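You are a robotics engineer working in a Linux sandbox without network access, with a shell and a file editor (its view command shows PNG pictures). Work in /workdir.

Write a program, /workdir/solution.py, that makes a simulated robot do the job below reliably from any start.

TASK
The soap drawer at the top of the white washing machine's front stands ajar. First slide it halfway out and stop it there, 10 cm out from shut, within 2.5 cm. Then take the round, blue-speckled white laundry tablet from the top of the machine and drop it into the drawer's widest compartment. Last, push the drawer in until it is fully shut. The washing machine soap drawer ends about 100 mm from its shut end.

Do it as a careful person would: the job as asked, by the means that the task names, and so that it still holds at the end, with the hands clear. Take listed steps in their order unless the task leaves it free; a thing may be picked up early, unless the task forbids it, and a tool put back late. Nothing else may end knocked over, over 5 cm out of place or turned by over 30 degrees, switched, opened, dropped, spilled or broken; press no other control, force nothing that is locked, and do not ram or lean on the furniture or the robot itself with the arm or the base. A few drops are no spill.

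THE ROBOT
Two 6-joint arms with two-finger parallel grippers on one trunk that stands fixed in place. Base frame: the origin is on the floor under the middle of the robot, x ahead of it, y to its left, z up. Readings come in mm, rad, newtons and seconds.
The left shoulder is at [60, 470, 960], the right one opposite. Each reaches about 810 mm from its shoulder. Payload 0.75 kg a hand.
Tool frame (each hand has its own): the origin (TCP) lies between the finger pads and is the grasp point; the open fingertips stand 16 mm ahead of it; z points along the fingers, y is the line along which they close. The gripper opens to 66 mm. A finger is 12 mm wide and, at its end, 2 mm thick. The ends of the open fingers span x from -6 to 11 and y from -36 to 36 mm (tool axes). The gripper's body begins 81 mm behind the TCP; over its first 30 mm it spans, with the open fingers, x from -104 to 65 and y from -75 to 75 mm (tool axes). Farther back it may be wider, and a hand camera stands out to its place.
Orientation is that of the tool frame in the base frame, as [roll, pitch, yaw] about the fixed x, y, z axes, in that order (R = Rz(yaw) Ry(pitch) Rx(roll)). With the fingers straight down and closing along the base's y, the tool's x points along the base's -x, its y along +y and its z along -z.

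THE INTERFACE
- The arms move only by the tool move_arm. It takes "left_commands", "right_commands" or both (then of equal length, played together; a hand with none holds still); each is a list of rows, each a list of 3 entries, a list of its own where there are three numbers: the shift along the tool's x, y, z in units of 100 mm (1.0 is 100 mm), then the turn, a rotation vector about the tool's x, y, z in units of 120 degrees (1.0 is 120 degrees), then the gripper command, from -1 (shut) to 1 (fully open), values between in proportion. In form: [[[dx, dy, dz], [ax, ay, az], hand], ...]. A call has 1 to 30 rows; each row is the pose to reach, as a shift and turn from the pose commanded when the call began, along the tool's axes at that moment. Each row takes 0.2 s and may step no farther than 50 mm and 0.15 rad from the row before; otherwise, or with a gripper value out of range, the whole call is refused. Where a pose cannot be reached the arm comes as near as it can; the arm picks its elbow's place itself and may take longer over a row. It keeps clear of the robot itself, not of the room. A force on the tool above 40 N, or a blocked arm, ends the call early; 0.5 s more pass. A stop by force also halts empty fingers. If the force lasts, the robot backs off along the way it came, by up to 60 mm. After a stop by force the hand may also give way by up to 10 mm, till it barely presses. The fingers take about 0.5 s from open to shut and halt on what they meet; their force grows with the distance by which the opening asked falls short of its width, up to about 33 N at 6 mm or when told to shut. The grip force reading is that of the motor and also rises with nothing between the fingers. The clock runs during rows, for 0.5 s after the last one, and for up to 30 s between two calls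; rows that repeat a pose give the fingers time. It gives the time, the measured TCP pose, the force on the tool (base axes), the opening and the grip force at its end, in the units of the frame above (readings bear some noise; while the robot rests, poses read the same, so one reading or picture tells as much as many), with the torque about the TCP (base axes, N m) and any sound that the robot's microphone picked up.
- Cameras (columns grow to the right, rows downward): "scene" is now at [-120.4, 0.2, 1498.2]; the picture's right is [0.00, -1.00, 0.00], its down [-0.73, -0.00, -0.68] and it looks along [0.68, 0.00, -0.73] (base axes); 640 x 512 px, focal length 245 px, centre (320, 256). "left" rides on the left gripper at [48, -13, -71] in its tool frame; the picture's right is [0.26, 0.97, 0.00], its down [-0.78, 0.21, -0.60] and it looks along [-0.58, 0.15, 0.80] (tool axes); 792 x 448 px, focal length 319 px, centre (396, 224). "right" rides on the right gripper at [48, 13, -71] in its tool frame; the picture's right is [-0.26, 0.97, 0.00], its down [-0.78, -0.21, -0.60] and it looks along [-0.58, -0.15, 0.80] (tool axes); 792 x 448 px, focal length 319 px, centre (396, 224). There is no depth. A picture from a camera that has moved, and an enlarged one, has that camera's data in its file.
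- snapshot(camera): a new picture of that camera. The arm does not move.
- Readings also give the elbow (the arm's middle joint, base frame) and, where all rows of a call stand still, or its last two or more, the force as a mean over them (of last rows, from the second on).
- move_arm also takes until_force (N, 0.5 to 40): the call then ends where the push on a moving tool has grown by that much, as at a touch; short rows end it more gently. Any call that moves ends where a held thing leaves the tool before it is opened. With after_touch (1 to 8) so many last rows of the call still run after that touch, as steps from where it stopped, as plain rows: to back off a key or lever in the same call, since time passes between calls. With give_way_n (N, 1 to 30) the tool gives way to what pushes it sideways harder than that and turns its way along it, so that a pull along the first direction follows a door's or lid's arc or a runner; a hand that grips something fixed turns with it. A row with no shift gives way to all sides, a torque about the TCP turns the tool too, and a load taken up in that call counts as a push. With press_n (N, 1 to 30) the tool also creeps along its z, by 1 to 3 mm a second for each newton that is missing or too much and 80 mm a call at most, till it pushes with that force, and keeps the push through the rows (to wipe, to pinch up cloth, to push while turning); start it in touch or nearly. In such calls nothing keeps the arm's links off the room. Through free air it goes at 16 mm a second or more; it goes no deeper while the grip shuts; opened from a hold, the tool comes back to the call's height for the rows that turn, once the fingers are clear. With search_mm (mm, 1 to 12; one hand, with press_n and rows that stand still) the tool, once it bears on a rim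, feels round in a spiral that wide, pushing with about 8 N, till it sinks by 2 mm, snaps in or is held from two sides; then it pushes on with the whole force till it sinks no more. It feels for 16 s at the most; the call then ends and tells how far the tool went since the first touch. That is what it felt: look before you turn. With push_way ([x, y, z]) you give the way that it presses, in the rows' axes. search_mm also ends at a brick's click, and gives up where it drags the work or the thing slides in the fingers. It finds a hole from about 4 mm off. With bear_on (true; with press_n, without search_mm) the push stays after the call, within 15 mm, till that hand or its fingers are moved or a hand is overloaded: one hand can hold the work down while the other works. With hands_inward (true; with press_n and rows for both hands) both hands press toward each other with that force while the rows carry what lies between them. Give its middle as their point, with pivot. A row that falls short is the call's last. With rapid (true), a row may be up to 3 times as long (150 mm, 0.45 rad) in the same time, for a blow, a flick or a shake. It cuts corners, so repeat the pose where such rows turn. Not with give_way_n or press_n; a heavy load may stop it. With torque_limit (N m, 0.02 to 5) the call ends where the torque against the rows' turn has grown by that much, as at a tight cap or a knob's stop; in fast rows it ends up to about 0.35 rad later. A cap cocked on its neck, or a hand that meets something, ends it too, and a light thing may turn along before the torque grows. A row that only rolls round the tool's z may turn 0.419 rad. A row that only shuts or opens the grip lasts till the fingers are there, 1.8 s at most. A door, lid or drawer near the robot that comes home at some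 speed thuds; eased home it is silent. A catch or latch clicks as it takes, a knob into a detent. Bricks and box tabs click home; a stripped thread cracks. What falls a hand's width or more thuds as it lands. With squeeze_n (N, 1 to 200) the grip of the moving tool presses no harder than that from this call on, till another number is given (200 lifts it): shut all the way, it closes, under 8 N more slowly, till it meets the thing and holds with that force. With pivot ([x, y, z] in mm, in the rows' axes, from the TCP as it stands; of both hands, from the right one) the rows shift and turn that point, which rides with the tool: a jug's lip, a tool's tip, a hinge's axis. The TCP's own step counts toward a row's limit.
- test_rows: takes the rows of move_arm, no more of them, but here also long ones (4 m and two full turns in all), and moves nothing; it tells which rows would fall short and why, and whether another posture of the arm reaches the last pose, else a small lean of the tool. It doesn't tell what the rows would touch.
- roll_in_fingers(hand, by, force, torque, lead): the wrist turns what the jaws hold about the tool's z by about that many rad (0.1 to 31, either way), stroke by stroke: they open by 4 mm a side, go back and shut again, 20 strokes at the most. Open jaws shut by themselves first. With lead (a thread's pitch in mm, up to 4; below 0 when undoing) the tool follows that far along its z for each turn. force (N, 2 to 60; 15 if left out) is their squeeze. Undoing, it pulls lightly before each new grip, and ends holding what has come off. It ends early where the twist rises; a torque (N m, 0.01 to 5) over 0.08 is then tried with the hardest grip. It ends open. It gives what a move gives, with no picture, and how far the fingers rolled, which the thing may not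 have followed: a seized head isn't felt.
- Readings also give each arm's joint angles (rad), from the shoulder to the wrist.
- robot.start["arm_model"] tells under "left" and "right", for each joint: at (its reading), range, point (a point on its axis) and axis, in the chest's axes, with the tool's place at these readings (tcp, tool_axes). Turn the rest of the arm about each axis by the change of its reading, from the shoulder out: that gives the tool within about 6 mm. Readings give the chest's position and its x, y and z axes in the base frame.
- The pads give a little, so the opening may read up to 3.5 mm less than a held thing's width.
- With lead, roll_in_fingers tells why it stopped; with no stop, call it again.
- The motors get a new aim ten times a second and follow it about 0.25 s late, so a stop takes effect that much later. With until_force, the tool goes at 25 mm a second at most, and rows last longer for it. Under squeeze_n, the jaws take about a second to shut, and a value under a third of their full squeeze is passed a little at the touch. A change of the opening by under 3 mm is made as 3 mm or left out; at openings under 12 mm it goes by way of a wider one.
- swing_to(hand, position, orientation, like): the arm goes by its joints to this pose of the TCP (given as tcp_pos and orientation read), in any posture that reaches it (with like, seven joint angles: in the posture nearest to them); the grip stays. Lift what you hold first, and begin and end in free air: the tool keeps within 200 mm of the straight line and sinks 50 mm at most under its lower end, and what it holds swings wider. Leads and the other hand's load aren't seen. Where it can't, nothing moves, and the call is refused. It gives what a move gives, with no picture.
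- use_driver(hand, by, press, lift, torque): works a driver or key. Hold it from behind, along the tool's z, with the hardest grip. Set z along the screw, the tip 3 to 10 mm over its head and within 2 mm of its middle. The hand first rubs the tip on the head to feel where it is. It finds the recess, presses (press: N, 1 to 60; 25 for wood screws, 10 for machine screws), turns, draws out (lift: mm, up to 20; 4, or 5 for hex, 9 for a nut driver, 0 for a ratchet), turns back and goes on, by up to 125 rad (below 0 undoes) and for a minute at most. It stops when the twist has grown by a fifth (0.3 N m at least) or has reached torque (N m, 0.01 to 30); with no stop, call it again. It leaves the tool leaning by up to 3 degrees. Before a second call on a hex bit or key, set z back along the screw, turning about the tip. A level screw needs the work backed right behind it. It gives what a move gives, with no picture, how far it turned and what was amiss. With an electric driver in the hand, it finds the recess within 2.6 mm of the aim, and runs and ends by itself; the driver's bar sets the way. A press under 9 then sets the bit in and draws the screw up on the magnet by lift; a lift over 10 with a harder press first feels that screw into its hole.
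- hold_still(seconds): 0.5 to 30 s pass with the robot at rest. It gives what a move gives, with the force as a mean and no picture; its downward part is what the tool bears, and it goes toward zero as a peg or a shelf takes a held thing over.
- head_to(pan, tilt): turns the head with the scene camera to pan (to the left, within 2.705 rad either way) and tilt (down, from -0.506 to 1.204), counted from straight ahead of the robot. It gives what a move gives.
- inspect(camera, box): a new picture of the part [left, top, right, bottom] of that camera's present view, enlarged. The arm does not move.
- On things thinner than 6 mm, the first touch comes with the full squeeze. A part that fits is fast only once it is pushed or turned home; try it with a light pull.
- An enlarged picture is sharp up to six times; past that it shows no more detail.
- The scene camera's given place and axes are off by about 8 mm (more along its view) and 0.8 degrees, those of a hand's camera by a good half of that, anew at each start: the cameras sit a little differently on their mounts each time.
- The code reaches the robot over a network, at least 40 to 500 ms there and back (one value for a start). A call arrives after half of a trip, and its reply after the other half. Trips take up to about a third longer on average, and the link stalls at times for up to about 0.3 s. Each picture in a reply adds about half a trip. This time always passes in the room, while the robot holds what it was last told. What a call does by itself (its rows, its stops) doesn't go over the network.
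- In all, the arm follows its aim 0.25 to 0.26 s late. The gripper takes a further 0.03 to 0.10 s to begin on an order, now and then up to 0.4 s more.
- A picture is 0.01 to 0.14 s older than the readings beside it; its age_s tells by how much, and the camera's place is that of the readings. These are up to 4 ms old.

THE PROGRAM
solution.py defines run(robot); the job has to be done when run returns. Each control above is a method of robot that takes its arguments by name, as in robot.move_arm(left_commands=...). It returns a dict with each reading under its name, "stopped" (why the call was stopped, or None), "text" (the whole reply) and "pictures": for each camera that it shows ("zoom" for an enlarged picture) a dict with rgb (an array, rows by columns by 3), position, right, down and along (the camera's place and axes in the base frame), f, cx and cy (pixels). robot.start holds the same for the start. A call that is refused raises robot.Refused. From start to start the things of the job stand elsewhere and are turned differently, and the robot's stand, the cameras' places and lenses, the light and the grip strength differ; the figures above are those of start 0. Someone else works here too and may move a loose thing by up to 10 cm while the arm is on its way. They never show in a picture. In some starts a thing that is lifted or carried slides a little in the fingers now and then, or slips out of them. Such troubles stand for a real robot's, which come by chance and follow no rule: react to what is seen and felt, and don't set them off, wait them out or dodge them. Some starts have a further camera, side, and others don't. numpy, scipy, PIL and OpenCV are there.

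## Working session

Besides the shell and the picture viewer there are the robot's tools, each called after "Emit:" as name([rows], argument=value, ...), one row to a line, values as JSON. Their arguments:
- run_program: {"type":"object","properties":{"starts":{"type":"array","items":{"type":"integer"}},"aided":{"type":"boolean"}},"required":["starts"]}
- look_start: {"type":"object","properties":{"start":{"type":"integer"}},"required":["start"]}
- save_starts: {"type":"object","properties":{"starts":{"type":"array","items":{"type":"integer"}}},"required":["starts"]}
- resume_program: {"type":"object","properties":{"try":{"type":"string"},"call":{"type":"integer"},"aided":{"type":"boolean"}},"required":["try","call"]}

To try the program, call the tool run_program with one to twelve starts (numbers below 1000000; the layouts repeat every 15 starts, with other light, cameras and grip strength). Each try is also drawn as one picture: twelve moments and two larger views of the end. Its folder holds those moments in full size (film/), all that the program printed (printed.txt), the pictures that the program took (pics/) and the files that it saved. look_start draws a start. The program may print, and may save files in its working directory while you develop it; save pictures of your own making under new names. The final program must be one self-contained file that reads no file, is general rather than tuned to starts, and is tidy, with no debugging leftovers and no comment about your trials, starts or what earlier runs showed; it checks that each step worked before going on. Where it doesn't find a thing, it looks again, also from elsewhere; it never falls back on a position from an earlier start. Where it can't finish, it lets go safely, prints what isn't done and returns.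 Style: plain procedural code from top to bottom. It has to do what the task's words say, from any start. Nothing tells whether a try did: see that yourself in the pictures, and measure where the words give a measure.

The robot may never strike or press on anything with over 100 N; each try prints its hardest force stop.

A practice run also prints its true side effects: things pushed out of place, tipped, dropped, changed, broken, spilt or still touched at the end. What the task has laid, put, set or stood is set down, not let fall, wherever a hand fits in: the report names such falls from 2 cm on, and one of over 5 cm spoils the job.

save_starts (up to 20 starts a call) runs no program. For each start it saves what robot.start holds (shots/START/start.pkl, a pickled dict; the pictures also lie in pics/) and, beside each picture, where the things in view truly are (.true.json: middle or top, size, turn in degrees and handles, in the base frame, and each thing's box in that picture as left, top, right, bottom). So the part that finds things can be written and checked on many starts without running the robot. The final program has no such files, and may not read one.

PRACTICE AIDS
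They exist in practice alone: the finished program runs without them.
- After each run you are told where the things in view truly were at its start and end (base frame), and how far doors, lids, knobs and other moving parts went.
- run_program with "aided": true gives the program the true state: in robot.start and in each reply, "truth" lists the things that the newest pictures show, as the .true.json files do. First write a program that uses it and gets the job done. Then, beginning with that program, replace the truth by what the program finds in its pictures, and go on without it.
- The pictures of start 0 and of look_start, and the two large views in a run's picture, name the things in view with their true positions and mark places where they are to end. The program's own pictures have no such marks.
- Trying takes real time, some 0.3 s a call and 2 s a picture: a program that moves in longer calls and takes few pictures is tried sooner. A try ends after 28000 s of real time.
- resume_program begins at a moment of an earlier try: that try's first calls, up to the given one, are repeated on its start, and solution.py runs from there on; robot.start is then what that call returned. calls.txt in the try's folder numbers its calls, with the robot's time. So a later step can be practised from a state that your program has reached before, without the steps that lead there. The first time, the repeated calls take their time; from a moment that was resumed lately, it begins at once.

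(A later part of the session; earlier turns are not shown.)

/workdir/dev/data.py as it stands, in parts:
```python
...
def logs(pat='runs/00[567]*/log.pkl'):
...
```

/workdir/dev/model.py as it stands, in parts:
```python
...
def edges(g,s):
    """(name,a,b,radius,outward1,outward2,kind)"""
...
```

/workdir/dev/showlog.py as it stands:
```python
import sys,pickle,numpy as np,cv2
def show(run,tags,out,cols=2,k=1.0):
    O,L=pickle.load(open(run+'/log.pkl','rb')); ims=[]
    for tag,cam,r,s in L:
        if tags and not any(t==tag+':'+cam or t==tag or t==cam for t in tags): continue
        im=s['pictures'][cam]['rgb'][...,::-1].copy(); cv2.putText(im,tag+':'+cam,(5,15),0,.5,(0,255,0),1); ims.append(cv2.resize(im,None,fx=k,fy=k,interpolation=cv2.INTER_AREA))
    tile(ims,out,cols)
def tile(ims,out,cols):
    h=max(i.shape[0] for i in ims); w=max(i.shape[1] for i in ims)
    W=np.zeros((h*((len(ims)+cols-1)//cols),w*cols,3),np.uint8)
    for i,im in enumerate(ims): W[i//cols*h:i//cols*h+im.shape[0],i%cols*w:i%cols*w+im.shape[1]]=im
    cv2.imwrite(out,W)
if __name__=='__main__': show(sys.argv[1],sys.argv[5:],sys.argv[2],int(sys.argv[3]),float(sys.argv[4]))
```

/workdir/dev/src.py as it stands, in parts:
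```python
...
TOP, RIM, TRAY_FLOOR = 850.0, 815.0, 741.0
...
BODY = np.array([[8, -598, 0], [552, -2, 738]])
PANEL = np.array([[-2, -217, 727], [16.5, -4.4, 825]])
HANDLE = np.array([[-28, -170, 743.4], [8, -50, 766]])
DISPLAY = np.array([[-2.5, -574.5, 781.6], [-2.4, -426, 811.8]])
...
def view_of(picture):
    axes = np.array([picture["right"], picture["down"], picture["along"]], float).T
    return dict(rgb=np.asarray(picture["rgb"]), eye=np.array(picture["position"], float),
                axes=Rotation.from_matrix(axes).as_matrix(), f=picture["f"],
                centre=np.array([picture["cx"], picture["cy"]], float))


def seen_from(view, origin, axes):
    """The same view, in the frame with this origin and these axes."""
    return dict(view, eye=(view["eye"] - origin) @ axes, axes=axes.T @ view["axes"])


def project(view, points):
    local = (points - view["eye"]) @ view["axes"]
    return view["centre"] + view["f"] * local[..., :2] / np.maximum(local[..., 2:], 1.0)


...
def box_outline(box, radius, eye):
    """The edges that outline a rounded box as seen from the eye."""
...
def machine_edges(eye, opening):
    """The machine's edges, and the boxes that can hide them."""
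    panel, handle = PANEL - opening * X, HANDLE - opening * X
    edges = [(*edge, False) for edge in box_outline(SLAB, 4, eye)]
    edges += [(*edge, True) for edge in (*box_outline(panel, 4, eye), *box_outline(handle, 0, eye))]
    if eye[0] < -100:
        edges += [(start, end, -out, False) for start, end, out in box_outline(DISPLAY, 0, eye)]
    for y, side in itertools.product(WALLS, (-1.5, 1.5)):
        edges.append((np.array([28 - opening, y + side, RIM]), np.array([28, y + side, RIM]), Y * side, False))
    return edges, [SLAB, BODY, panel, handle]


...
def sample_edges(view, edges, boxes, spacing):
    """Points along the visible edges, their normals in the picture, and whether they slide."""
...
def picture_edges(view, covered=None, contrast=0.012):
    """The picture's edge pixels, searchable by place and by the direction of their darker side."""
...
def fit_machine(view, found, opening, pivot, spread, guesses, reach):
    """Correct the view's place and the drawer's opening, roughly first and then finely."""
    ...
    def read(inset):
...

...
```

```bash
    angles = np.linspace(0, 2 * np.pi, 32, endpoint=False)[:, None]
    out = np.cos(angles) * side + np.sin(angles) * np.cross(sight, side)
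    along = (out * axes).sum(-1, keepdims=True)
    outline = (centres[:, None] + (TABLET_RADIUS - 2) * unit(out - along * axes) + 2 * out
               + (TABLET_HEIGHT / 2 - 2) * np.clip(5 * along, -1, 1) * axes)

    def read(inset):
        pixels = (project(view, outline - inset * out) - 0.5).astype(np.float32)
        return cv2.remap(blueness, pixels, None, cv2.INTER_LINEAR, borderValue=np.nan)

    contrast = np.mean([np.nan_to_num(np.tanh((read(gap) - read(-gap)) / 0.08)).mean(1) for gap in gaps], 0)
    ring = read(5)
    return contrast, np.nan_to_num(np.abs(2 * ring - np.roll(ring, 2, 1) - np.roll(ring, -2, 1))).mean(1)


def find_tablet(view, covered, low, high, level, slack):
    """The best place for the tablet within an area of a surface whose level is known to within `slack`."""
    blueness, purple = colour_maps(view)
    blueness[covered | (cv2.dilate(purple.astype(np.uint8), np.ones((5, 5))) > 0)] = np.nan
    places = np.array(list(itertools.product(np.arange(low[0], high[0], 4.0), np.arange(low[1], high[1], 4.0),
                                             [level + TABLET_HEIGHT / 2])))
    contrast, speckle = tablet_scores(view, blueness, places, Z, [5])
    sight = places[(contrast * np.minimum(speckle, 0.05)).argmax()] - view["eye"]
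    sight /= sight[2]
    fits = []
    for axis in (Z, X, Y, unit(X + Y), unit(X - Y)):
        flat = axis is Z
        height = TABLET_HEIGHT / 2 if flat else TABLET_RADIUS
        centre = view["eye"] + sight * (level + height - view["eye"][2])
        for size in np.geomspace(1, 0.08, 10):
            noise = size * RANDOM.normal(size=(300, 6))
            centres = centre + noise[:, :3] * [2.5, 2.5, 0] + noise[:, 2:3] * slack * sight
            axes = unit(axis + noise[:, 3:] * ([0.05, 0.05, 0] if flat else [0.2, 0.2, 0.02]))
            contrast, speckle = tablet_scores(view, blueness, centres, axes, [1, 2.5])
            scores = contrast - 0.01 * ((centres[:, 2] - level - height) / slack) ** 2
            scores -= 4 * (1 - axes[:, 2]) if flat else 0.15
            best = np.argsort(-scores)[:12]
            centre, axis = centres[best].mean(0), unit(axes[best].mean(0))
        fits.append(SimpleNamespace(centre=centre, height=height, axis=axis, score=scores[best[0]],
                                    sure=scores[best[0]] > 0.5 and speckle[best].mean() > 0.06))
    return max(fits, key=lambda fit: fit.score)


def find_bottles(view):
    """Boxes round the purple detergent bottles that stand on the machine."""
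    count, labels, stats, _ = cv2.connectedComponentsWithStats(colour_maps(view)[1].astype(np.uint8))
    boxes = []
    for label in range(1, count):
        if stats[label, cv2.CC_STAT_AREA] > 0.004 * view["f"] ** 2:
            pixels = np.argwhere(labels == label)[:, ::-1] + 0.5
            front = back_project(view, pixels, 2, TOP)[:, 0].min()
            across = back_project(view, pixels, 0, front + 45)[:, 1]
            boxes.append(np.array([[front, across.min(), TOP], [front + 95, across.max(), TOP + 290]]))
    return boxes


# ---------------------------------------------------------------- moving the arms
# The joints are soft, so each hand has an aim (what it was told) apart from its reading, and the
# reading is off by a shift and a turn, which the hand's camera measures.

def read_pose(job, hand):
    axes = Rotation.from_euler("xyz", job.reading[hand + "_orientation"]).as_matrix()
    return np.array(job.reading[hand + "_tcp_pos"], float) + axes @ TIP, axes


def pose(job, hand):
    """Where the fingertips are, and the tool's axes, in the machine's frame."""
    tip, axes = read_pose(job, hand)
    return (tip - job.origin) @ job.axes + job.shift[hand], job.turn[hand] @ job.axes.T @ axes


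def aimed_at(job, hand):
    return (job.aim[hand][0] - job.origin) @ job.axes + job.shift[hand]


def shoulder(job, hand):
    return (job.shoulder[hand] - job.origin) @ job.axes


def grip_width(job, hand):
    return job.reading[hand + "_grip_width"]


def within_reach(base, tip, axes):
    """The axes, leaned away from the shoulder as far as it takes to reach the tip; None if no lean does."""
    hinge = unit(np.cross(tip - base, Z))
    while np.linalg.norm(tip - WRIST_TO_TIP * axes[:, 2] - base) > WRIST_REACH:
        axes = Rotation.from_rotvec(hinge * 0.01).as_matrix() @ axes
        if lean_of(axes) > 62:
            return None
    return axes


def command(job, hand, tip, axes, step=35, hold=0, **options):
    """Drive a hand in a straight line to a pose in the base frame; tells whether nothing stopped it."""
    axes = within_reach(job.shoulder[hand], tip, axes)
    if axes is None:
        raise RuntimeError("the place is out of reach")
    old_tip, old_axes = job.aim[hand]
    shift = (tip - axes @ TIP - old_tip + old_axes @ TIP) @ old_axes
    turn = Rotation.from_matrix(old_axes.T @ axes).as_rotvec()
    count = int(min(30 - hold, np.ceil(max(1, np.linalg.norm(shift) / step, np.linalg.norm(turn) / 0.11))))
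    rows = [[(shift * k / count / 100).tolist(), (turn * k / count / np.radians(120)).tolist(),
             float(2 * job.grip[hand] / FULLY_OPEN - 1)] for k in range(1, count + 1)]
    job.reading = job.robot.move_arm(**{hand + "_commands": rows + rows[-1:] * hold}, **options)
    job.aim[hand] = read_pose(job, hand) if job.reading["stopped"] else (tip, axes)
    return not job.reading["stopped"]


def move(job, hand, tip, axes=None, **options):
    axes = job.aim[hand][1] if axes is None else job.axes @ job.turn[hand].T @ axes
    return command(job, hand, job.origin + job.axes @ (tip - job.shift[hand]), axes, **options)


def nudge(job, hand, by, axes=None, step=10):
    return move(job, hand, aimed_at(job, hand) + by, axes, step=step)


def set_grip(job, hand, width, **options):
    job.grip[hand] = min(width, FULLY_OPEN)
    return command(job, hand, *job.aim[hand], **options)


def settle(job, hand, goal, tolerance=(2, 2, 5)):
    """Take out what the soft joints leave between the fingertips and a goal in free air."""
    for _ in range(6):
        tip = pose(job, hand)[0]
        if (np.abs(goal - tip) < tolerance).all() or np.linalg.norm(aimed_at(job, hand) - tip) > 45:
            break
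        if not nudge(job, hand, np.clip(goal - tip, [-25, -25, -10], 25)):
            return False
    return True


def lower(job, hand, goal):
    """Go down to a goal in short steps, and halt on whatever the fingers meet."""
    for _ in range(25):
        before = pose(job, hand)[0]
        left = goal - before
        if left[2] > -1.5:
            break
        by = left * min(1, 10 / -left[2])
        if not nudge(job, hand, by):
            return False
        tip = pose(job, hand)[0]
        pressed = tip[2] - aimed_at(job, hand)[2]
        if pressed > 22 or (pressed > 11 and (tip - before)[2] > 0.35 * by[2]):
            break
    return True


def rise(job, hand, height):
    """Go straight up until the fingertips are at least this high."""
    for _ in range(3):
        tip = pose(job, hand)[0]
        if tip[2] < height:
            aim = aimed_at(job, hand)
            move(job, hand, np.array([aim[0], aim[1], max(height + 32, aim[2] + 10)]), step=15)


def park(job, hand):
    """Take a hand to the robot's side, out of the head's view of the machine."""
    place = job.shoulder[hand] * [1, 1.1, 1] + [190, 0, 100]
    if not any(command(job, hand, place, tilted(0, 0, 0)) for _ in range(3)):
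        raise RuntimeError(f"the {hand} arm is held up")


def withdraw(job, hand):
    """Rise clear of the machine, come back in front of it and park."""
    rise(job, hand, TOP + 50)
    aim = aimed_at(job, hand)
    if aim[0] > 0:
        move(job, hand, aim + aim[0] * unit((shoulder(job, hand) - aim) * [1, 1, 0]) + 20 * Z)
    job.grip[hand] = FULLY_OPEN
    park(job, hand)


def nearer_hand(job, place):
    return min(HANDS, key=lambda hand: np.linalg.norm(place - shoulder(job, hand)))


# ---------------------------------------------------------------- looking

def zoom(job, view, middle, half_width):
    """An enlarged part of the head's view round a place, in the frame that `view` is in."""
    size = np.array(view["rgb"].shape[1::-1])
    half = np.minimum(half_width * view["f"] / ((middle - view["eye"]) @ view["axes"][:, 2]) * size / size[0], size / 2)
    centre = np.clip(project(view, middle), half, size - half)
    picture = job.robot.inspect(camera="scene", box=[int(v) for v in (*(centre - half), *(centre + half))])
    return dict(view_of(picture["pictures"]["zoom"]), eye=view["eye"], axes=view["axes"])


def locate_machine(job):
    """Find the machine in the head's view, turning the head if need be, and set up its frame."""
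    pivot = np.array([0, -200, TOP])
    for pan, tilt in ((-0.15, 0.8), (0.1, 0.7), (-0.5, 0.7), (0.5, 0.7)):
        job.reading = job.robot.head_to(pan=pan, tilt=tilt)
        whole = view_of(job.robot.snapshot(camera="scene")["pictures"]["scene"])
        ahead = back_project(whole, whole["centre"], 2, TOP)
        wide = zoom(job, whole, ahead, 700)
        found = picture_edges(wide)
        fits = [fit_machine(seen_from(wide, ahead * [1, 1, 0] + [x, y, 0], np.eye(3)), found, 40, pivot,
                            [45, 45, 5, 0.01, 0.01, 0.1, 8], 60, 20)
                for x, y in itertools.product(range(-250, 101, 110), range(-50, 651, 100))]
        best = max(fits, key=lambda fit: fit.score)
        close = zoom(job, dict(whole, eye=best.view["eye"], axes=best.view["axes"]), np.array([120, -300, TOP]), 420)
        fit = fit_machine(close, picture_edges(close), best.opening, pivot, [8, 8, 8, 0.012, 0.012, 0.012, 8], 60, 10)
        if fit.quality > 0.55:
            job.scene = dict(whole, eye=fit.view["eye"], axes=fit.view["axes"])
            yaw = bearing(whole["axes"] @ job.scene["axes"].T @ X)
            job.axes = Rotation.from_euler("z", yaw, degrees=True).as_matrix()
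            job.origin = back_project(whole, project(job.scene, pivot), 2, TOP) - job.axes @ pivot
            return
    raise RuntimeError("the washing machine was not found")


def measure_drawer(job):
    """How far the drawer stands out, as the head sees it."""
    for half_width in (190, 260, 150):
        middle = np.array([-30, DRAWER_MIDDLE, RIM])
        view = zoom(job, job.scene, middle, half_width)
        found = picture_edges(view)
        best = max((fit_machine(view, found, opening, middle, [1, 1, 1, 0.003, 0.003, 0.003, 6], 8, 8)
                    for opening in range(0, 201, 10)), key=lambda fit: fit.score)
        if best.quality > 0.4:
            job.opening = best.opening
            return job.opening
    raise RuntimeError("the drawer could not be made out")


def survey_top(job):
    """The tablet on the machine's top (None if the head sees none) and the bottles there."""
    view = zoom(job, job.scene, np.array([150, -300, TOP + 40]), 430)
    bottles = find_bottles(view)
    covered = np.zeros(view["rgb"].shape[:2], np.uint8)
    for _ in range(3):
        place = find_tablet(view, covered > 0, SLAB[0], SLAB[1], TOP, 1).centre
        close = zoom(job, job.scene, place, 150)
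        tablet = find_tablet(close, False, place - 30, place + 30, TOP, 1)
        if tablet.sure:
            return tablet, bottles
        cv2.circle(covered, project(view, place).astype(int).tolist(), 25, 1, -1)
    return None, bottles


def hand_view(job, hand):
    """A picture from a hand's camera, in the machine's frame, and the pixels that the fingers cover.

    The fingers in the picture tell how the camera really sits on the hand.
    """
    view = seen_from(view_of(job.robot.snapshot(camera=hand)["pictures"][hand]), *read_pose(job, hand))
    width = grip_width(job, hand)
    if width > 40 and (hand not in job.mount or job.mount[hand].quality < 0.8):
        fit = match(view, picture_edges(view, contrast=0.05), finger_edges(view["eye"], width), view["eye"],
                    [4, 4, 4, 0.006, 0.006, 0.006, 1], 400, 20, 5)
        job.mount[hand] = max(fit, job.mount.get(hand, fit), key=lambda mount: mount.quality)
    if hand in job.mount:
        view = dict(view, eye=job.mount[hand].view["eye"], axes=job.mount[hand].view["axes"])
    parts = [(part + Y * width / 2) * [1, side, 1]
             for side in (-1, 1) for part in (FINGER, np.vstack([FINGER[3:], KNUCKLE]))]
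    if holding(job, hand):
        parts.append(np.array(list(itertools.product((-20, 20), (-18, 18), (-14, 6)))))
    covered = np.zeros(view["rgb"].shape[:2], np.uint8)
    for part in parts:
        cv2.fillConvexPoly(covered, cv2.convexHull(project(view, part).astype(np.int32)), 1)
    tip, axes = pose(job, hand)
    view = dict(view, eye=tip + axes @ view["eye"], axes=axes @ view["axes"])
    return view, cv2.dilate(covered, np.ones((11, 11))) > 0


def locate_hand(job, hand, doubt):
    """Correct a hand's readings by the machine's edges in its camera; tells whether they fitted.

    `doubt` is how far the fingertips may be from where they are thought to be.
    """
    view, covered = hand_view(job, hand)
    tip = pose(job, hand)[0]
    fit = fit_machine(view, picture_edges(view, covered), job.opening, tip,
                      [doubt, doubt, doubt / 2, doubt / 250, doubt / 250, doubt / 250, 1], 1000, 2 * doubt)
    if fit.quality < 0.42:
        return False
    turn = fit.view["axes"] @ view["axes"].T
    job.shift[hand] = job.shift[hand] + fit.view["eye"] + turn @ (tip - view["eye"]) - tip
    job.turn[hand] = turn @ job.turn[hand]
    return True


def look_from(job, hand, tip, axes, doubt):
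    """Go to a pose over the drawer and locate the hand there, or from close by."""
    for aside in ([0, 0, 0], [-20, 15, 20], [-10, -25, 35]):
        if not move(job, hand, tip + aside, axes, step=25, hold=1):
            return False
        if locate_hand(job, hand, doubt):
            return True
        doubt = 12
    return False


def look_for_tablet(job, hand, near):
    """The tablet on the top near a place, as a hand sees it; its size corrects the hand's height."""
    tablet = find_tablet(*hand_view(job, hand), np.maximum(near - 130, SLAB[0] - 30),
                         np.minimum(near + 130, SLAB[1] + 30), TOP, 7)
    if not tablet.sure:
        return None
    error = Z * (TOP + tablet.height - tablet.centre[2])
    job.shift[hand] = job.shift[hand] + error
    tablet.centre += error
    return tablet


# ---------------------------------------------------------------- the drawer

def pull_drawer(job, target):
    """Put one finger behind the drawer's front and draw it out to the target."""
    hand = nearer_hand(job, np.array([0, WIDEST, TOP]))
    axes = tilted(0, 20, -90 if hand == "left" else 90)
    if look_from(job, hand, np.array([-15 - job.opening, DRAWER_MIDDLE, TOP + 80]), tilted(0, 14, 0), 12):
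        job.grip[hand] = 45
        back = PANEL[1, 0] - job.opening
        entry = np.array([back + min(11.5, -back / 2), WIDEST, TOP + 14])
        axes = within_reach(shoulder(job, hand), entry + 30 * Z, axes)
        to_rear_finger = axes[:, 1] * np.sign(axes[0, 1]) * (job.grip[hand] / 2 + 1)
        hover = entry - to_rear_finger
        if look_from(job, hand, hover + 35 * Z, axes, 6):
            move(job, hand, hover + 10 * Z)
            settle(job, hand, hover + 6 * Z)
            locate_hand(job, hand, 3)
            settle(job, hand, hover + 3 * Z, (1.5, 4, 6))
            lower(job, hand, hover - Z * (entry[2] - RIM + 5))
            if (pose(job, hand)[0] + to_rear_finger)[2] < PANEL[1, 2] - 8:
                nudge(job, hand, np.array([-min(30, (target - job.opening) / 2), 0, 12]), step=6)
                for _ in range(5):
                    tip, axes = pose(job, hand)
                    finger = tip + to_rear_finger
                    touch = finger + axes[:, 2] * (PANEL[1, 2] - 2 - finger[2]) / axes[2, 2]
                    missing = target - (PANEL[1, 0] - touch[0])
                    if missing < 2 or not nudge(job, hand, -X * min(missing, 40), step=6):
                        break
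                nudge(job, hand, 8 * X)
    withdraw(job, hand)


def push_drawer(job, target):
    """Push on the drawer's front until it stands at the target; at 0, until its catch clicks."""
    hand = nearer_hand(job, np.array([0, DRAWER_MIDDLE, TOP]))
    start = np.array([PANEL[0, 0] - job.opening - 28, DRAWER_MIDDLE, 803])
    end = np.array([PANEL[0, 0] - target + FINGER[0, 0], DRAWER_MIDDLE, 803])
    if look_from(job, hand, start + [15, 0, 120], tilted(0, 12, 0), 10):
        job.grip[hand] = 20
        move(job, hand, start + 55 * Z)
        settle(job, hand, start + 45 * Z, (3, 5, 10))
        lower(job, hand, start)
        if pose(job, hand)[0][2] < PANEL[1, 2] - 12:
            # The tool leans further on the way, so that the fingers stay clear of the top's edge.
            free = nudge(job, hand, X * ((end - pose(job, hand)[0])[0] - 25), tilted(0, 30, 0))
            for _ in range(25):
                left = end - pose(job, hand)[0]
                if not free or "click" in job.reading["text"] or left[0] < (2 if target else -8):
                    break
                free = nudge(job, hand, np.array([np.clip(left[0] - 6, 3, 10), 0, np.clip(left[2], -2, 2)]), step=5)
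            nudge(job, hand, np.array([-30, 0, 20]))
    withdraw(job, hand)


def bring_drawer_to(job, target, tolerance):
    for _ in range(5):
        if abs(measure_drawer(job) - target) <= tolerance:
            return
        (pull_drawer if job.opening < target else push_drawer)(job, target)
    if abs(measure_drawer(job) - target) > tolerance:
        raise RuntimeError(f"the drawer stays {job.opening:.0f} mm out")


# ---------------------------------------------------------------- the tablet

def holding(job, hand):
    return job.grip[hand] == 0 and TABLET_HEIGHT - 5 < grip_width(job, hand) < 2 * TABLET_RADIUS + 5


def carry_path(tablet):
    """Low over the top and away from its edges, to the spot just behind the widest compartment."""
    height = TOP + 38
    return [np.array([tablet[0], tablet[1], height]), np.array([max(tablet[0], 55), min(tablet[1], -55), height]),
            np.array([45, WIDEST, height])]


def approach_path(tablet, axes):
    """From in front of the machine to where the camera has the tablet in good view."""
    look = tablet - 75 * axes[:, 2] + 10 * Z
    return [look - 160 * unit(axes[:, 2] * [1, 1, 0]) + 50 * Z, look]


def plan_grasp(job, tablet, bottles):
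    """The hand and tool axes that reach the tablet with little lean and keep clear of the bottles."""
    plans = []
    for hand, swing, lean in itertools.product(HANDS, range(-60, 61, 15), range(10, 49, 3)):
        base = shoulder(job, hand)
        heading = bearing(tablet - base) + swing
        axes = tilted(heading, lean, heading)
        if within_reach(base, tablet + 10 * Z, axes) is not axes:
            continue
        corners = approach_path(tablet, axes) + [tablet] + carry_path(tablet)
        tips = np.vstack([np.linspace(a, b, 5) for a, b in zip(corners, corners[1:])])
        forearm = np.linspace(base, tablet - WRIST_TO_TIP * axes[:, 2], 30)
        room = min(distance_to_boxes(tips[:, None] + hand_points(FULLY_OPEN) @ axes.T, bottles),
                   distance_to_boxes(forearm, bottles) - 45)
        at_drawer = within_reach(base, corners[-1], axes)
        cost = lean + 0.15 * abs(swing) + 2 * max(0, 45 - room) + (70 if at_drawer is None else lean_of(at_drawer)) / 2
        if room > 8:
            plans.append((cost, hand, axes))
    if not plans:
        raise RuntimeError("no hand can get at the tablet")
    return min(plans, key=lambda plan: plan[0])[1:]


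def pick_tablet(job, hand, axes, tablet):
    """Close in on the tablet, looking again at each stage, and grip it; tells whether it is held."""
    for place in approach_path(tablet.centre, axes):
        if not move(job, hand, place, axes):
            return False
    planned, distance = tablet.centre, 70
    for _ in range(8):
        seen = look_for_tablet(job, hand, tablet.centre)
        if seen is None or np.linalg.norm(seen.centre - planned) > 40:
            return False
        tablet = seen
        grasp = tablet.centre + axes[:, 2] * 3.5 / -axes[2, 2]
        ahead = (grasp - pose(job, hand)[0]) @ axes
        if distance == 0:
            if abs(ahead[0]) < 6 and abs(ahead[1]) < 10 and ahead[2] < 7:
                set_grip(job, hand, 0, hold=5, squeeze_n=15)
                return holding(job, hand)
            rise(job, hand, TOP + 30)
            distance = 70
        elif distance < 70 and np.linalg.norm(ahead[:2]) < 9:
            lower(job, hand, grasp)
            distance = 0
        else:
            distance = 32 / -axes[2, 2]
            hover = grasp - axes[:, 2] * distance
            move(job, hand, hover + 6 * Z, step=15)
            settle(job, hand, hover, (2.5, 2.5, 5))
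    return False


def release_pose(job, hand):
    """Where the open fingers, just under the rim of the widest compartment, have the most room."""
    middle = np.array([(PANEL[1, 0] - job.opening) / 2, WIDEST, RIM - 7])
    axes = within_reach(shoulder(job, hand), middle + 70 * Z, tilted(0, 6, 0))
    walls = [np.array([[-200, y - 1.5, TRAY_FLOOR], [200, y + 1.5, RIM]]) for y in WALLS[:2]]
    boxes = [SLAB, PANEL - job.opening * X, *walls]
    points = np.vstack([hand_points(grip_width(job, hand) + 9) @ axes.T, (TABLET_RADIUS + 4) * np.vstack([X, -X, Y, -Y])])
    places = [middle + [x, y, 0] for x, y in itertools.product(range(-16, 17, 2), range(-12, 13, 2))]
    room = [distance_to_boxes(np.vstack([points, points + 25 * Z]) + place, boxes) - 0.1 * np.linalg.norm(place - middle)
            for place in places]
    return places[np.argmax(room)], axes


def set_down(job, hand):
    """Lower what the hand holds onto what is under it, and let go."""
    lower(job, hand, pose(job, hand)[0] * [1, 1, 0] + Z * (TOP + 4))
    set_grip(job, hand, FULLY_OPEN, hold=2)


def deliver_tablet(job, hand):
    """Carry the held tablet into the widest compartment and let it go; tells whether it got there.

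    A hand that cannot reach the drawer sets the tablet down nearer to it, for the other hand.
    """
    path = carry_path(pose(job, hand)[0])
    at_drawer = within_reach(shoulder(job, hand), path[-1], pose(job, hand)[1])
    handing_over = at_drawer is None or lean_of(at_drawer) > 52
    if handing_over:
        path[-1] = np.array([45, (shoulder(job, "left")[1] + shoulder(job, "right")[1]) / 2, path[-1][2]])
    for place in path:
        if not (move(job, hand, place, step=15) and holding(job, hand)):
            return False
    if handing_over:
        return False
    place, axes = release_pose(job, hand)
    over = place * [1, 1, 0] + Z * (TOP + 38)
    for _ in range(3):
        if not (look_from(job, hand, over, axes, 12) and holding(job, hand)):
            return False
        if not (settle(job, hand, over - 18 * Z, (2, 2, 8)) and holding(job, hand)):
            return False
        locate_hand(job, hand, 3)
        if not (lower(job, hand, place) and holding(job, hand)):
            return False
        off = np.abs(pose(job, hand)[0] - place)
        if off[0] < 12 and off[1] < 12 and off[2] < 8:
            set_grip(job, hand, grip_width(job, hand) + 9, hold=2)
            return True
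        rise(job, hand, TOP + 10)
    return False


def let_go(job, hand):
    """End a hold safely: on the top, where the tablet can be picked up again."""
    if holding(job, hand) and pose(job, hand)[0][0] < 30:
        rise(job, hand, TOP + 10)
        move(job, hand, np.array([45, aimed_at(job, hand)[1], TOP + 38]), step=15)
    if holding(job, hand):
        set_down(job, hand)


def tablet_in_drawer(job, hand):
    """Whether a hand's camera finds the tablet on the floor of the widest compartment."""
    low, high = np.array([PANEL[1, 0] - job.opening + 15, WALLS[1] + 15]), np.array([60, WALLS[0] - 15])
    middle = np.array([(PANEL[1, 0] - job.opening) / 2, WIDEST, TOP + 60])
    for aside, heading in (([10, 0, 0], 0), ([0, 0, 0], -90 if hand == "left" else 90), ([-35, 0, 0], 0)):
        if look_from(job, hand, middle + aside, tilted(0, 0, heading), 6):
            if find_tablet(*hand_view(job, hand), low, high, TRAY_FLOOR, 4).sure:
                return True
    return False


def load_tablet(job):
    """Move the tablet from the top into the drawer, starting over if it is missed or slips."""
    for _ in range(10):
        tablet, bottles = survey_top(job)
        if tablet is None:
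            break
        hand, axes = plan_grasp(job, tablet.centre, bottles)
        delivered = pick_tablet(job, hand, axes, tablet) and deliver_tablet(job, hand)
        let_go(job, hand)
        withdraw(job, hand)
        if not delivered:
            bring_drawer_to(job, HALFWAY, 15)
    else:
        raise RuntimeError("the tablet could not be carried to the drawer")
    hand = nearer_hand(job, np.array([0, WIDEST, TOP]))
    seen = tablet_in_drawer(job, hand)
    withdraw(job, hand)
    if not seen:
        print("Not confirmed: the tablet has left the top, but is not to be seen in the drawer.")


# ---------------------------------------------------------------- the job

def run(robot):
    start = robot.start
    job = SimpleNamespace(robot=robot, reading=start, origin=np.zeros(3), axes=np.eye(3), scene=None, opening=None,
                          mount={}, aim={}, grip={}, shift={}, turn={}, shoulder={})
    for hand in HANDS:
        job.aim[hand], job.grip[hand] = read_pose(job, hand), FULLY_OPEN
        job.shift[hand], job.turn[hand] = np.zeros(3), np.eye(3)
        job.shoulder[hand] = np.add(start["chest position"], start["arm_model"][hand]["point"][1])
    to_do = ["slide the drawer halfway out", "drop the tablet into it", "shut it"]
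    try:
        for hand in HANDS:
            park(job, hand)
        locate_machine(job)
        bring_drawer_to(job, HALFWAY, 12)
        to_do.pop(0)
        load_tablet(job)
        to_do.pop(0)
        bring_drawer_to(job, 0, 2)
        print("Done.")
    except (RuntimeError, robot.Refused) as trouble:
        print(f"Not done: {', '.join(to_do)} ({trouble}).")
        for hand in HANDS:
            try:
                let_go(job, hand)
                withdraw(job, hand)
            except (RuntimeError, robot.Refused) as trouble:
                print(f"The {hand} arm stays where it is ({trouble}).")
E
cat > dev/tail.py <<'E'


# ======== debug tail
import pickle, sys, time, traceback
_run = run
_LOG = []
_T = [None]
def _f(x):
    if isinstance(x, np.ndarray): return str(x.round(1).tolist()) if x.size < 5 else 'lean%.0f' % lean_of(x) if x.shape == (3, 3) else '..'
    if isinstance(x, SimpleNamespace): return '{' + ' '.join(f'{k}={_f(v)}' for k, v in vars(x).items() if k in ('centre', 'score', 'quality', 'sure', 'opening', 'height')) + '}'
    if isinstance(x, (float, np.floating)): return '%.2f' % x
    if isinstance(x, (tuple, list)): return '(' + ' '.join(_f(v) for v in x) + ')'
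    if isinstance(x, dict): return ''
    return str(x)
def _wrap(name):
    f = globals()[name]
    def g(*a, **k):
        r = f(*a, **k)
        s = f'{name} {_f([v for v in a if not isinstance(v, SimpleNamespace)]) if name not in ("find_tablet",) else ""} -> {_f(r)}'
        if a and isinstance(a[0], SimpleNamespace) and hasattr(a[0], 'robot'):
            job = a[0]; s = f'[{len(_LOG)}] ' + s
            if len(a) > 1 and isinstance(a[1], str):
                h = a[1]; p = pose(job, h)[0]
                s += f' tip={_f(p)} off={_f(p - aimed_at(job, h))} w={grip_width(job, h)}'
                if name in ('locate_hand', 'look_for_tablet'): s += f' shift={_f(job.shift[h])} turn={_f(np.degrees(Rotation.from_matrix(job.turn[h]).as_rotvec()))} q={_Q[0]:.2f} mq={job.mount[h].quality if h in job.mount else 0:.2f}'
                if name == 'command': s = '    ' + s + f' F={job.reading[h + "_ft_force"]} {job.reading["stopped"] or ""} ' + ' '.join(l for l in job.reading['text'].split('\n') if l.startswith('heard'))
            if name in ('locate_machine',): s += f' O={_f(job.origin)} yaw={bearing(job.axes[:, 0]):.1f} q={_Q[0]:.2f}'
        print(s, file=_T[0])
        return r
    globals()[name] = g
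_Q = [0]
_FITS = []
_fm = fit_machine
def fit_machine(*a):
    r = _fm(*a); _Q[0] = r.quality
    _FITS.append((len(_LOG), r.view['eye'], r.view['axes'], r.opening, r.score, r.quality)); return r
for _n in 'command locate_machine measure_drawer survey_top find_tablet locate_hand look_for_tablet lower settle plan_grasp pick_tablet deliver_tablet release_pose tablet_in_drawer pull_drawer push_drawer'.split(): _wrap(_n)
class _Proxy:
    def __init__(s, r): s.r = r; s.start = r.start; s.Refused = r.Refused
    def __getattr__(s, n):
        def g(**k):
            r = getattr(s.r, n)(**k); _LOG.append((n, k, r)); return r
        return g
def run(robot):
    _T[0] = open('trace.txt', 'w', buffering=1); t = time.process_time()
    try: _run(_Proxy(robot))
    except Exception: traceback.print_exc(file=sys.stdout)
    finally:
        print('cpu', round(time.process_time() - t), 'calls', len(_LOG), file=_T[0])
        pickle.dump((robot.start, _LOG, _FITS), open('calls.pkl', 'wb'))
E
cat > dev/build.py <<'E'
import sys
s=open('/workdir/dev/src.py').read()
if len(sys.argv)>1: s+=open('/workdir/dev/tail.py').read()
open('/workdir/solution.py','w').write(s)
E
python dev/build.py debug; python -c "import solution"; wc dev/src.py
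cat > /tmp/c.py <<'E'
import sys,time,pickle; sys.path.insert(0,'dev')
from src import *; from data import logs
import src
last=None
for run_,O,s,tag,cam,r,rep in logs():
    if tag=='first': whole=rep
    if tag=='wide':
        t=time.time(); wide=view_of(rep['pictures'][cam]); found=picture_edges(wide); w=view_of(whole['pictures']['scene']); ahead=back_project(w,w['centre'],2,TOP); pivot=np.array([0,-200,TOP])
        fits = [fit_machine(seen_from(wide, ahead * [1, 1, 0] + [x, y, 0], np.eye(3)), found, 40, pivot,[45, 45, 5, 0.01, 0.01, 0.1, 8], 60, 20) for x, y in itertools.product(range(-250, 101, 110), range(-50, 651, 100))]
        fits.sort(key=lambda f:-f.score); print('\n',run_,ahead.round(),O,[(round(f.score),(wide['eye']-f.view['eye']-O).round().tolist()) for f in fits[:5]],round(time.time()-t,1))
    if cam=='zoom' and tag in('machine','drawer2','shut','drawer'):
        v=seen_from(view_of(rep['pictures'][cam]),O,np.eye(3)); found=picture_edges(v)
        if tag=='machine': sc=fit_machine(v,found,40,np.array([0,-200,TOP]),[8, 8, 8, 0.012, 0.012, 0.012, 8], 60, 10); print('q',round(sc.quality,2),np.round(find_bottles(sc.view)).tolist(),end=' '); continue
        v=dict(v,eye=sc.view['eye'],axes=sc.view['axes'])
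        fs=sorted((fit_machine(v, found, o, np.array([-30,-110,815.]), [1, 1, 1, 0.003, 0.003, 0.003, 6], 8, 8) for o in range(0, 201, 10)), key=lambda fit: -fit.score)
        alt=[f for f in fs if abs(f.opening-fs[0].opening)>4][0]
        print(f'| {tag} {s} -> {fs[0].opening:.1f} q{fs[0].quality:.2f} sc{fs[0].score:.0f}/{alt.score:.0f}',end=' ')
E
python /tmp/c.py
```

```text
  804  4916 38453 dev/src.py
q 0.73 [[[211.0, -530.0, 850.0], [306.0, -358.0, 1140.0]]] | drawer 40.0 -> 39.9 q0.73 sc136/64 | drawer2 107.6 -> 107.8 q0.67 sc167/98 | shut -0.0 -> -0.0 q0.74 sc94/93 q 0.77 [[[211.0, -534.0, 850.0], [306.0, -357.0, 1140.0]]] | drawer 40.0 -> 40.3 q0.75 sc143/64 | drawer2 101.0 -> 101.5 q0.67 sc161/91 | shut 0.0 -> 0.3 q0.78 sc100/96 q 0.72 [[[211.0, -532.0, 850.0], [306.0, -358.0, 1140.0]]] | drawer 40.0 -> 40.7 q0.74 sc140/72 | drawer2 102.4 -> 103.3 q0.67 sc161/96 | shut 0.0 -> 0.1 q0.77 sc100/88 q 0.71 [[[211.0, -540.0, 850.0], [306.0, -354.0, 1140.0]]] | drawer 40.0 -> 39.8 q0.68 sc120/58 | drawer2 104.2 -> 104.1 q0.62 sc142/87 | shut 0.0 -> -0.1 q0.77 sc94/83 
 007_start0 [ 506. -108.  850.] [488. 150.   0.] [(93, [7.0, -0.0, -4.0]), (93, [7.0, -1.0, -4.0]), (93, [7.0, -0.0, -5.0]), (92, [7.0, -2.0, -3.0]), (92, [7.0, -1.0, -4.0])] 2.3
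q 0.75 [[[212.0, -530.0, 850.0], [307.0, -358.0, 1140.0]]] | drawer 40.0 -> 39.9 q0.73 sc137/67 | drawer2 95.6 -> 95.9 q0.66 sc153/90 | shut 97.3 -> 97.5 q0.66 sc153/89 
 007_start1 [ 503. -108.  850.] [438. 150.   0.] [(99, [-1.0, -4.0, -9.0]), (99, [-0.0, -4.0, -8.0]), (98, [-0.0, -5.0, -6.0]), (98, [-0.0, -4.0, -8.0]), (98, [-0.0, -4.0, -8.0])] 2.3
q 0.76 [[[211.0, -530.0, 850.0], [306.0, -358.0, 1140.0]]] | drawer 40.0 -> 39.9 q0.73 sc137/70 | drawer2 96.3 -> 96.4 q0.67 sc160/98 | shut -0.0 -> -0.1 q0.76 sc100/91 
 007_start12 [ 507. -109.  850.] [388. 200.   0.] [(96, [14.0, 12.0, -1.0]), (96, [14.0, 13.0, -1.0]), (95, [14.0, 13.0, -1.0]), (95, [14.0, 12.0, -1.0]), (32, [13.0, 80.0, 1.0])] 2.3
q 0.7 [[[211.0, -528.0, 850.0], [306.0, -359.0, 1140.0]]] | drawer 40.0 -> 39.7 q0.70 sc126/64 | drawer2 95.9 -> 95.9 q0.66 sc153/89 | shut 0.0 -> -0.0 q0.73 sc89/87 
 007_start13 [ 507. -108.  850.] [488. 200.   0.] [(96, [-5.0, -5.0, 0.0]), (96, [-5.0, -5.0, 0.0]), (95, [-5.0, -5.0, 1.0]), (95, [-5.0, -6.0, 0.0]), (66, [4.0, -11.0, 4.0])] 2.2
q 0.75 [[[211.0, -529.0, 850.0], [306.0, -359.0, 1140.0]]] | drawer 40.0 -> 40.6 q0.72 sc135/69 | drawer2 106.3 -> 107.2 q0.68 sc169/108 | shut -0.0 -> 0.6 q0.74 sc95/95 
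 007_start4 [ 506. -109.  850.] [438. 150.   0.] [(96, [-2.0, 3.0, 14.0]), (94, [-2.0, 3.0, 13.0]), (94, [-1.0, 3.0, 14.0]), (93, [-1.0, 4.0, 13.0]), (93, [-1.0, 4.0, 13.0])] 2.3
q 0.73 [[[211.0, -530.0, 850.0], [306.0, -358.0, 1140.0]]] | drawer 40.0 -> 40.0 q0.70 sc127/60 | drawer2 98.4 -> 98.5 q0.64 sc149/77 | shut 0.0 -> 0.0 q0.74 sc92/88 
 007_start7 [ 505. -107.  850.] [388. 150.   0.] [(99, [9.0, -7.0, -12.0]), (99, [10.0, -6.0, -13.0]), (99, [10.0, -7.0, -12.0]), (99, [9.0, -8.0, -12.0]), (99, [10.0, -6.0, -12.0])] 2.1
q 0.78 [[[211.0, -531.0, 850.0], [306.0, -358.0, 1140.0]]] | drawer 40.0 -> 39.8 q0.75 sc136/59 | drawer2 101.0 -> 101.0 q0.67 sc157/85 | shut 0.0 -> 12.9 q0.63 sc89/87 
 007_start9 [ 504. -107.  850.] [438. 150.   0.] [(97, [7.0, -3.0, -8.0]), (96, [7.0, -3.0, -8.0]), (96, [7.0, -3.0, -8.0]), (96, [7.0, -2.0, -9.0]), (95, [7.0, -4.0, -8.0])] 2.1
q 0.72 [[[211.0, -530.0, 850.0], [306.0, -358.0, 1140.0]]] | drawer 40.0 -> 39.7 q0.72 sc133/64 | drawer2 40.0 -> 39.7 q0.72 sc132/65 | shut 40.0 -> -0.2 q0.73 sc89/86 
```

```bash
cd /workdir; cat > dev/viz.py <<'E'
import sys; sys.path.insert(0,'/workdir/dev')
from src import *
from showlog import tile
def overlay(v,s,edges=True,covered=None):
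    im=v['rgb'][...,::-1].copy(); f=picture_edges(v,covered)
    if edges: p=f.pixels.astype(int); im[p[:,1],p[:,0]]=(255,150,0)
    P,N,_=sample_edges(v,*machine_edges(v['eye'],s),7); q=project(v,P); d,i=f.tree.query(np.c_[q,30*N])
    for a,b,n in zip(q,i,N):
        ok=np.linalg.norm(f.pixels[b]-a)<3.5 and abs((f.pixels[b]-a)@n)<1.5 and f.normals[b]@n>.92
        cv2.circle(im,tuple(a.astype(int).tolist()),2,(0,255,0) if ok else (0,0,255),-1)
    return im
E
cat > /tmp/c.py <<'E'
import sys,time,pickle; sys.path.insert(0,'dev')
from viz import *; from data import logs
ims=[]
for run_,O,s,tag,cam,r,rep in logs('runs/007_start7/log.pkl'):
    if cam=='zoom' and tag in('machine','shut'):
        v=seen_from(view_of(rep['pictures'][cam]),O,np.eye(3)); found=picture_edges(v)
        if tag=='machine': sc=fit_machine(v,found,40,np.array([0,-200,TOP]),[8, 8, 8, 0.012, 0.012, 0.012, 8], 60, 10); continue
        v=dict(v,eye=sc.view['eye'],axes=sc.view['axes']); ims.append(v['rgb'][...,::-1])
        for o in (0,13):
            f=fit_machine(v, found, o, np.array([-30,-110,815.]), [1, 1, 1, 0.003, 0.003, 0.003, 1], 8, 3); ims.append(overlay(f.view,f.opening))
tile([i[60:420,40:600] for i in ims],'pics/a.png',3)
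E
rm pics/a.png; python /tmp/c.py
```

```text
(no output)
```

View /workdir/pics/a.png

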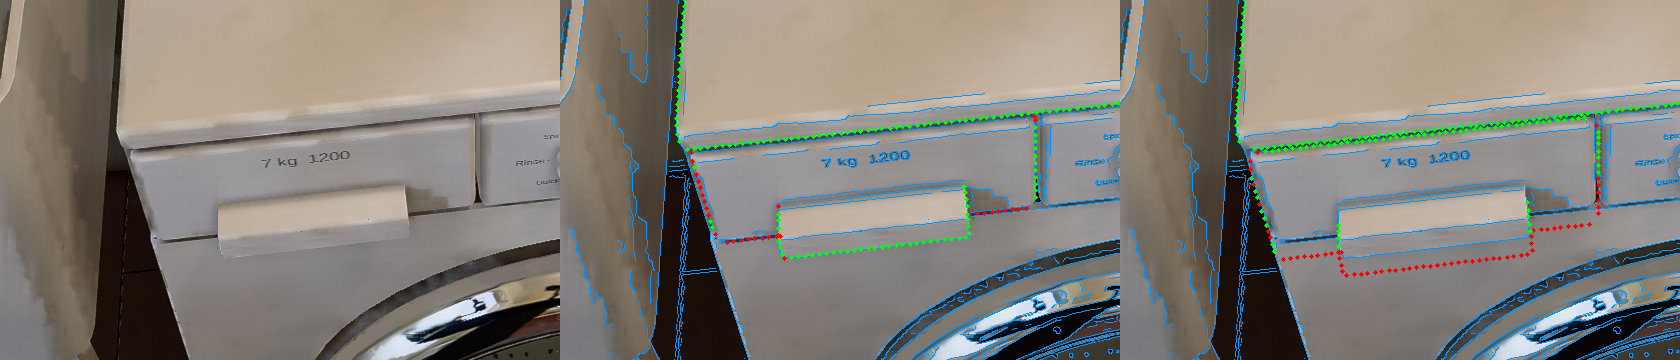

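```bash
cd /workdir; python - <<'E'
s=open('dev/src.py').read()
s=s.replace("""    if eye[0] < -100:
        edges += [(start, end, -out, False) for start, end, out in box_outline(DISPLAY, 0, eye)]
""","""    if eye[0] < -300:
        edges += [(start, end, -out, False) for start, end, out in box_outline(DISPLAY, 0, eye)]
        for x, dark in ((handle[0, 0], -X), (panel[0, 0] - 2, X)):
            edges.append((np.array([x, *handle[1, 1:]]), np.array([x, handle[0, 1], handle[1, 2]]), dark, True))
""")
s=s.replace("[[-2, -217, 727]","[[-2, -217, 729]")
open('dev/src.py','w').write(s)
E
cat > /tmp/c.py <<'E'
import sys,time,pickle; sys.path.insert(0,'dev')
from src import *; from data import logs
st={}
for run_,O,s,tag,cam,r,rep in logs():
    if cam=='zoom' and tag in('machine','drawer2','shut','drawer'):
        v=seen_from(view_of(rep['pictures'][cam]),O,np.eye(3)); found=picture_edges(v)
        if tag=='machine': sc=fit_machine(v,found,40,np.array([0,-200,TOP]),[8, 8, 8, 0.012, 0.012, 0.012, 8], 60, 10); print('\nq',round(sc.quality,2),end=' '); continue
        v=dict(v,eye=sc.view['eye'],axes=sc.view['axes'])
        fs=sorted((fit_machine(v, found, o, np.array([-30,-110,815.]), [1, 1, 1, 0.003, 0.003, 0.003, 6], 8, 8) for o in range(0, 201, 10)), key=lambda fit: -fit.score)
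        alt=[f for f in fs if abs(f.opening-fs[0].opening)>4][0]
        print(f'| {s} -> {fs[0].opening:.1f} q{fs[0].quality:.2f} sc{fs[0].score:.0f}/{alt.score:.0f}',end=' ')
        w=fs[0].view; E,B=machine_edges(w['eye'],fs[0].opening)
        for e in E:
            P,N,_=sample_edges(w,[e],B,7)
            if len(P)<8: continue
            q=project(w,P); i=found.tree.query(np.c_[q,30*N])[1]; a=((found.pixels[i]-q)*N).sum(1); ok=np.linalg.norm(found.pixels[i]-q,axis=1)<5
            k=tuple(np.round((e[0]+e[1])/2+X*fs[0].opening*e[3],-1).astype(int).tolist()) if e[3] else None
            if k and ok.any(): st.setdefault(k,[]).append((np.median(a[ok]),ok.mean()))
print()
for k,v in st.items(): print(k,len(v),np.median(v,0).round(2))
E
python /tmp/c.py
```

```text
q 0.74 | 40.0 -> 40.1 q0.67 sc144/54 | 107.6 -> 108.1 q0.65 sc181/83 | -0.0 -> 0.6 q0.69 sc109/79 
q 0.78 | 40.0 -> 40.4 q0.72 sc161/66 | 101.0 -> 101.6 q0.65 sc178/87 | 0.0 -> 0.4 q0.73 sc117/84 
q 0.73 | 40.0 -> 41.0 q0.65 sc137/58 | 102.4 -> 103.6 q0.63 sc168/90 | 0.0 -> 0.1 q0.73 sc119/73 
q 0.69 | 40.0 -> 39.9 q0.63 sc128/67 | 104.2 -> 104.3 q0.59 sc152/75 | 0.0 -> 0.2 q0.73 sc115/75 
q 0.74 | 40.0 -> 40.1 q0.66 sc139/51 | 95.6 -> 96.2 q0.64 sc166/83 | 97.3 -> 97.8 q0.63 sc165/81 
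q 0.76 | 40.0 -> 40.1 q0.69 sc152/42 | 96.3 -> 96.6 q0.66 sc178/96 | -0.0 -> 0.4 q0.71 sc114/76 
q 0.72 | 40.0 -> 39.9 q0.67 sc141/41 | 95.9 -> 96.2 q0.64 sc169/70 | 0.0 -> 0.5 q0.69 sc105/75 
q 0.75 | 40.0 -> 40.8 q0.69 sc149/60 | 106.3 -> 107.5 q0.67 sc191/101 | -0.0 -> 1.5 q0.69 sc110/82 
q 0.73 | 40.0 -> 40.1 q0.64 sc132/45 | 98.4 -> 98.7 q0.62 sc164/73 | 0.0 -> 0.4 q0.67 sc101/73 
q 0.78 | 40.0 -> 40.0 q0.71 sc153/55 | 101.0 -> 101.3 q0.63 sc166/77 | 0.0 -> 0.4 q0.74 sc115/77 
q 0.73 | 40.0 -> 39.8 q0.71 sc153/51 | 40.0 -> 39.8 q0.71 sc153/47 | 40.0 -> 0.1 q0.71 sc111/73 
(0, -110, 730) 33 [-0.79  0.89]
(20, -110, 820) 23 [0.26 1.  ]
(0, -220, 780) 30 [-0.3  1. ]
(0, 0, 780) 32 [0.42 1.  ]
(-30, -110, 740) 33 [-0.17  1.  ]
(-30, -110, 770) 33 [0.79 1.  ]
(0, -110, 770) 33 [-1.38  1.  ]
(10, 0, 780) 1 [0.96 0.91]
(10, -220, 780) 3 [-0.15  1.  ]
```

```bash
cd /workdir; sed -i 's/(panel\[0, 0\] - 2, X)/(panel[0, 0] - 3, X)/; s/\[\[-2, -217, 729\]/[[-2, -217, 730]/' dev/src.py; python dev/build.py debug
```

```text
(no output)
```

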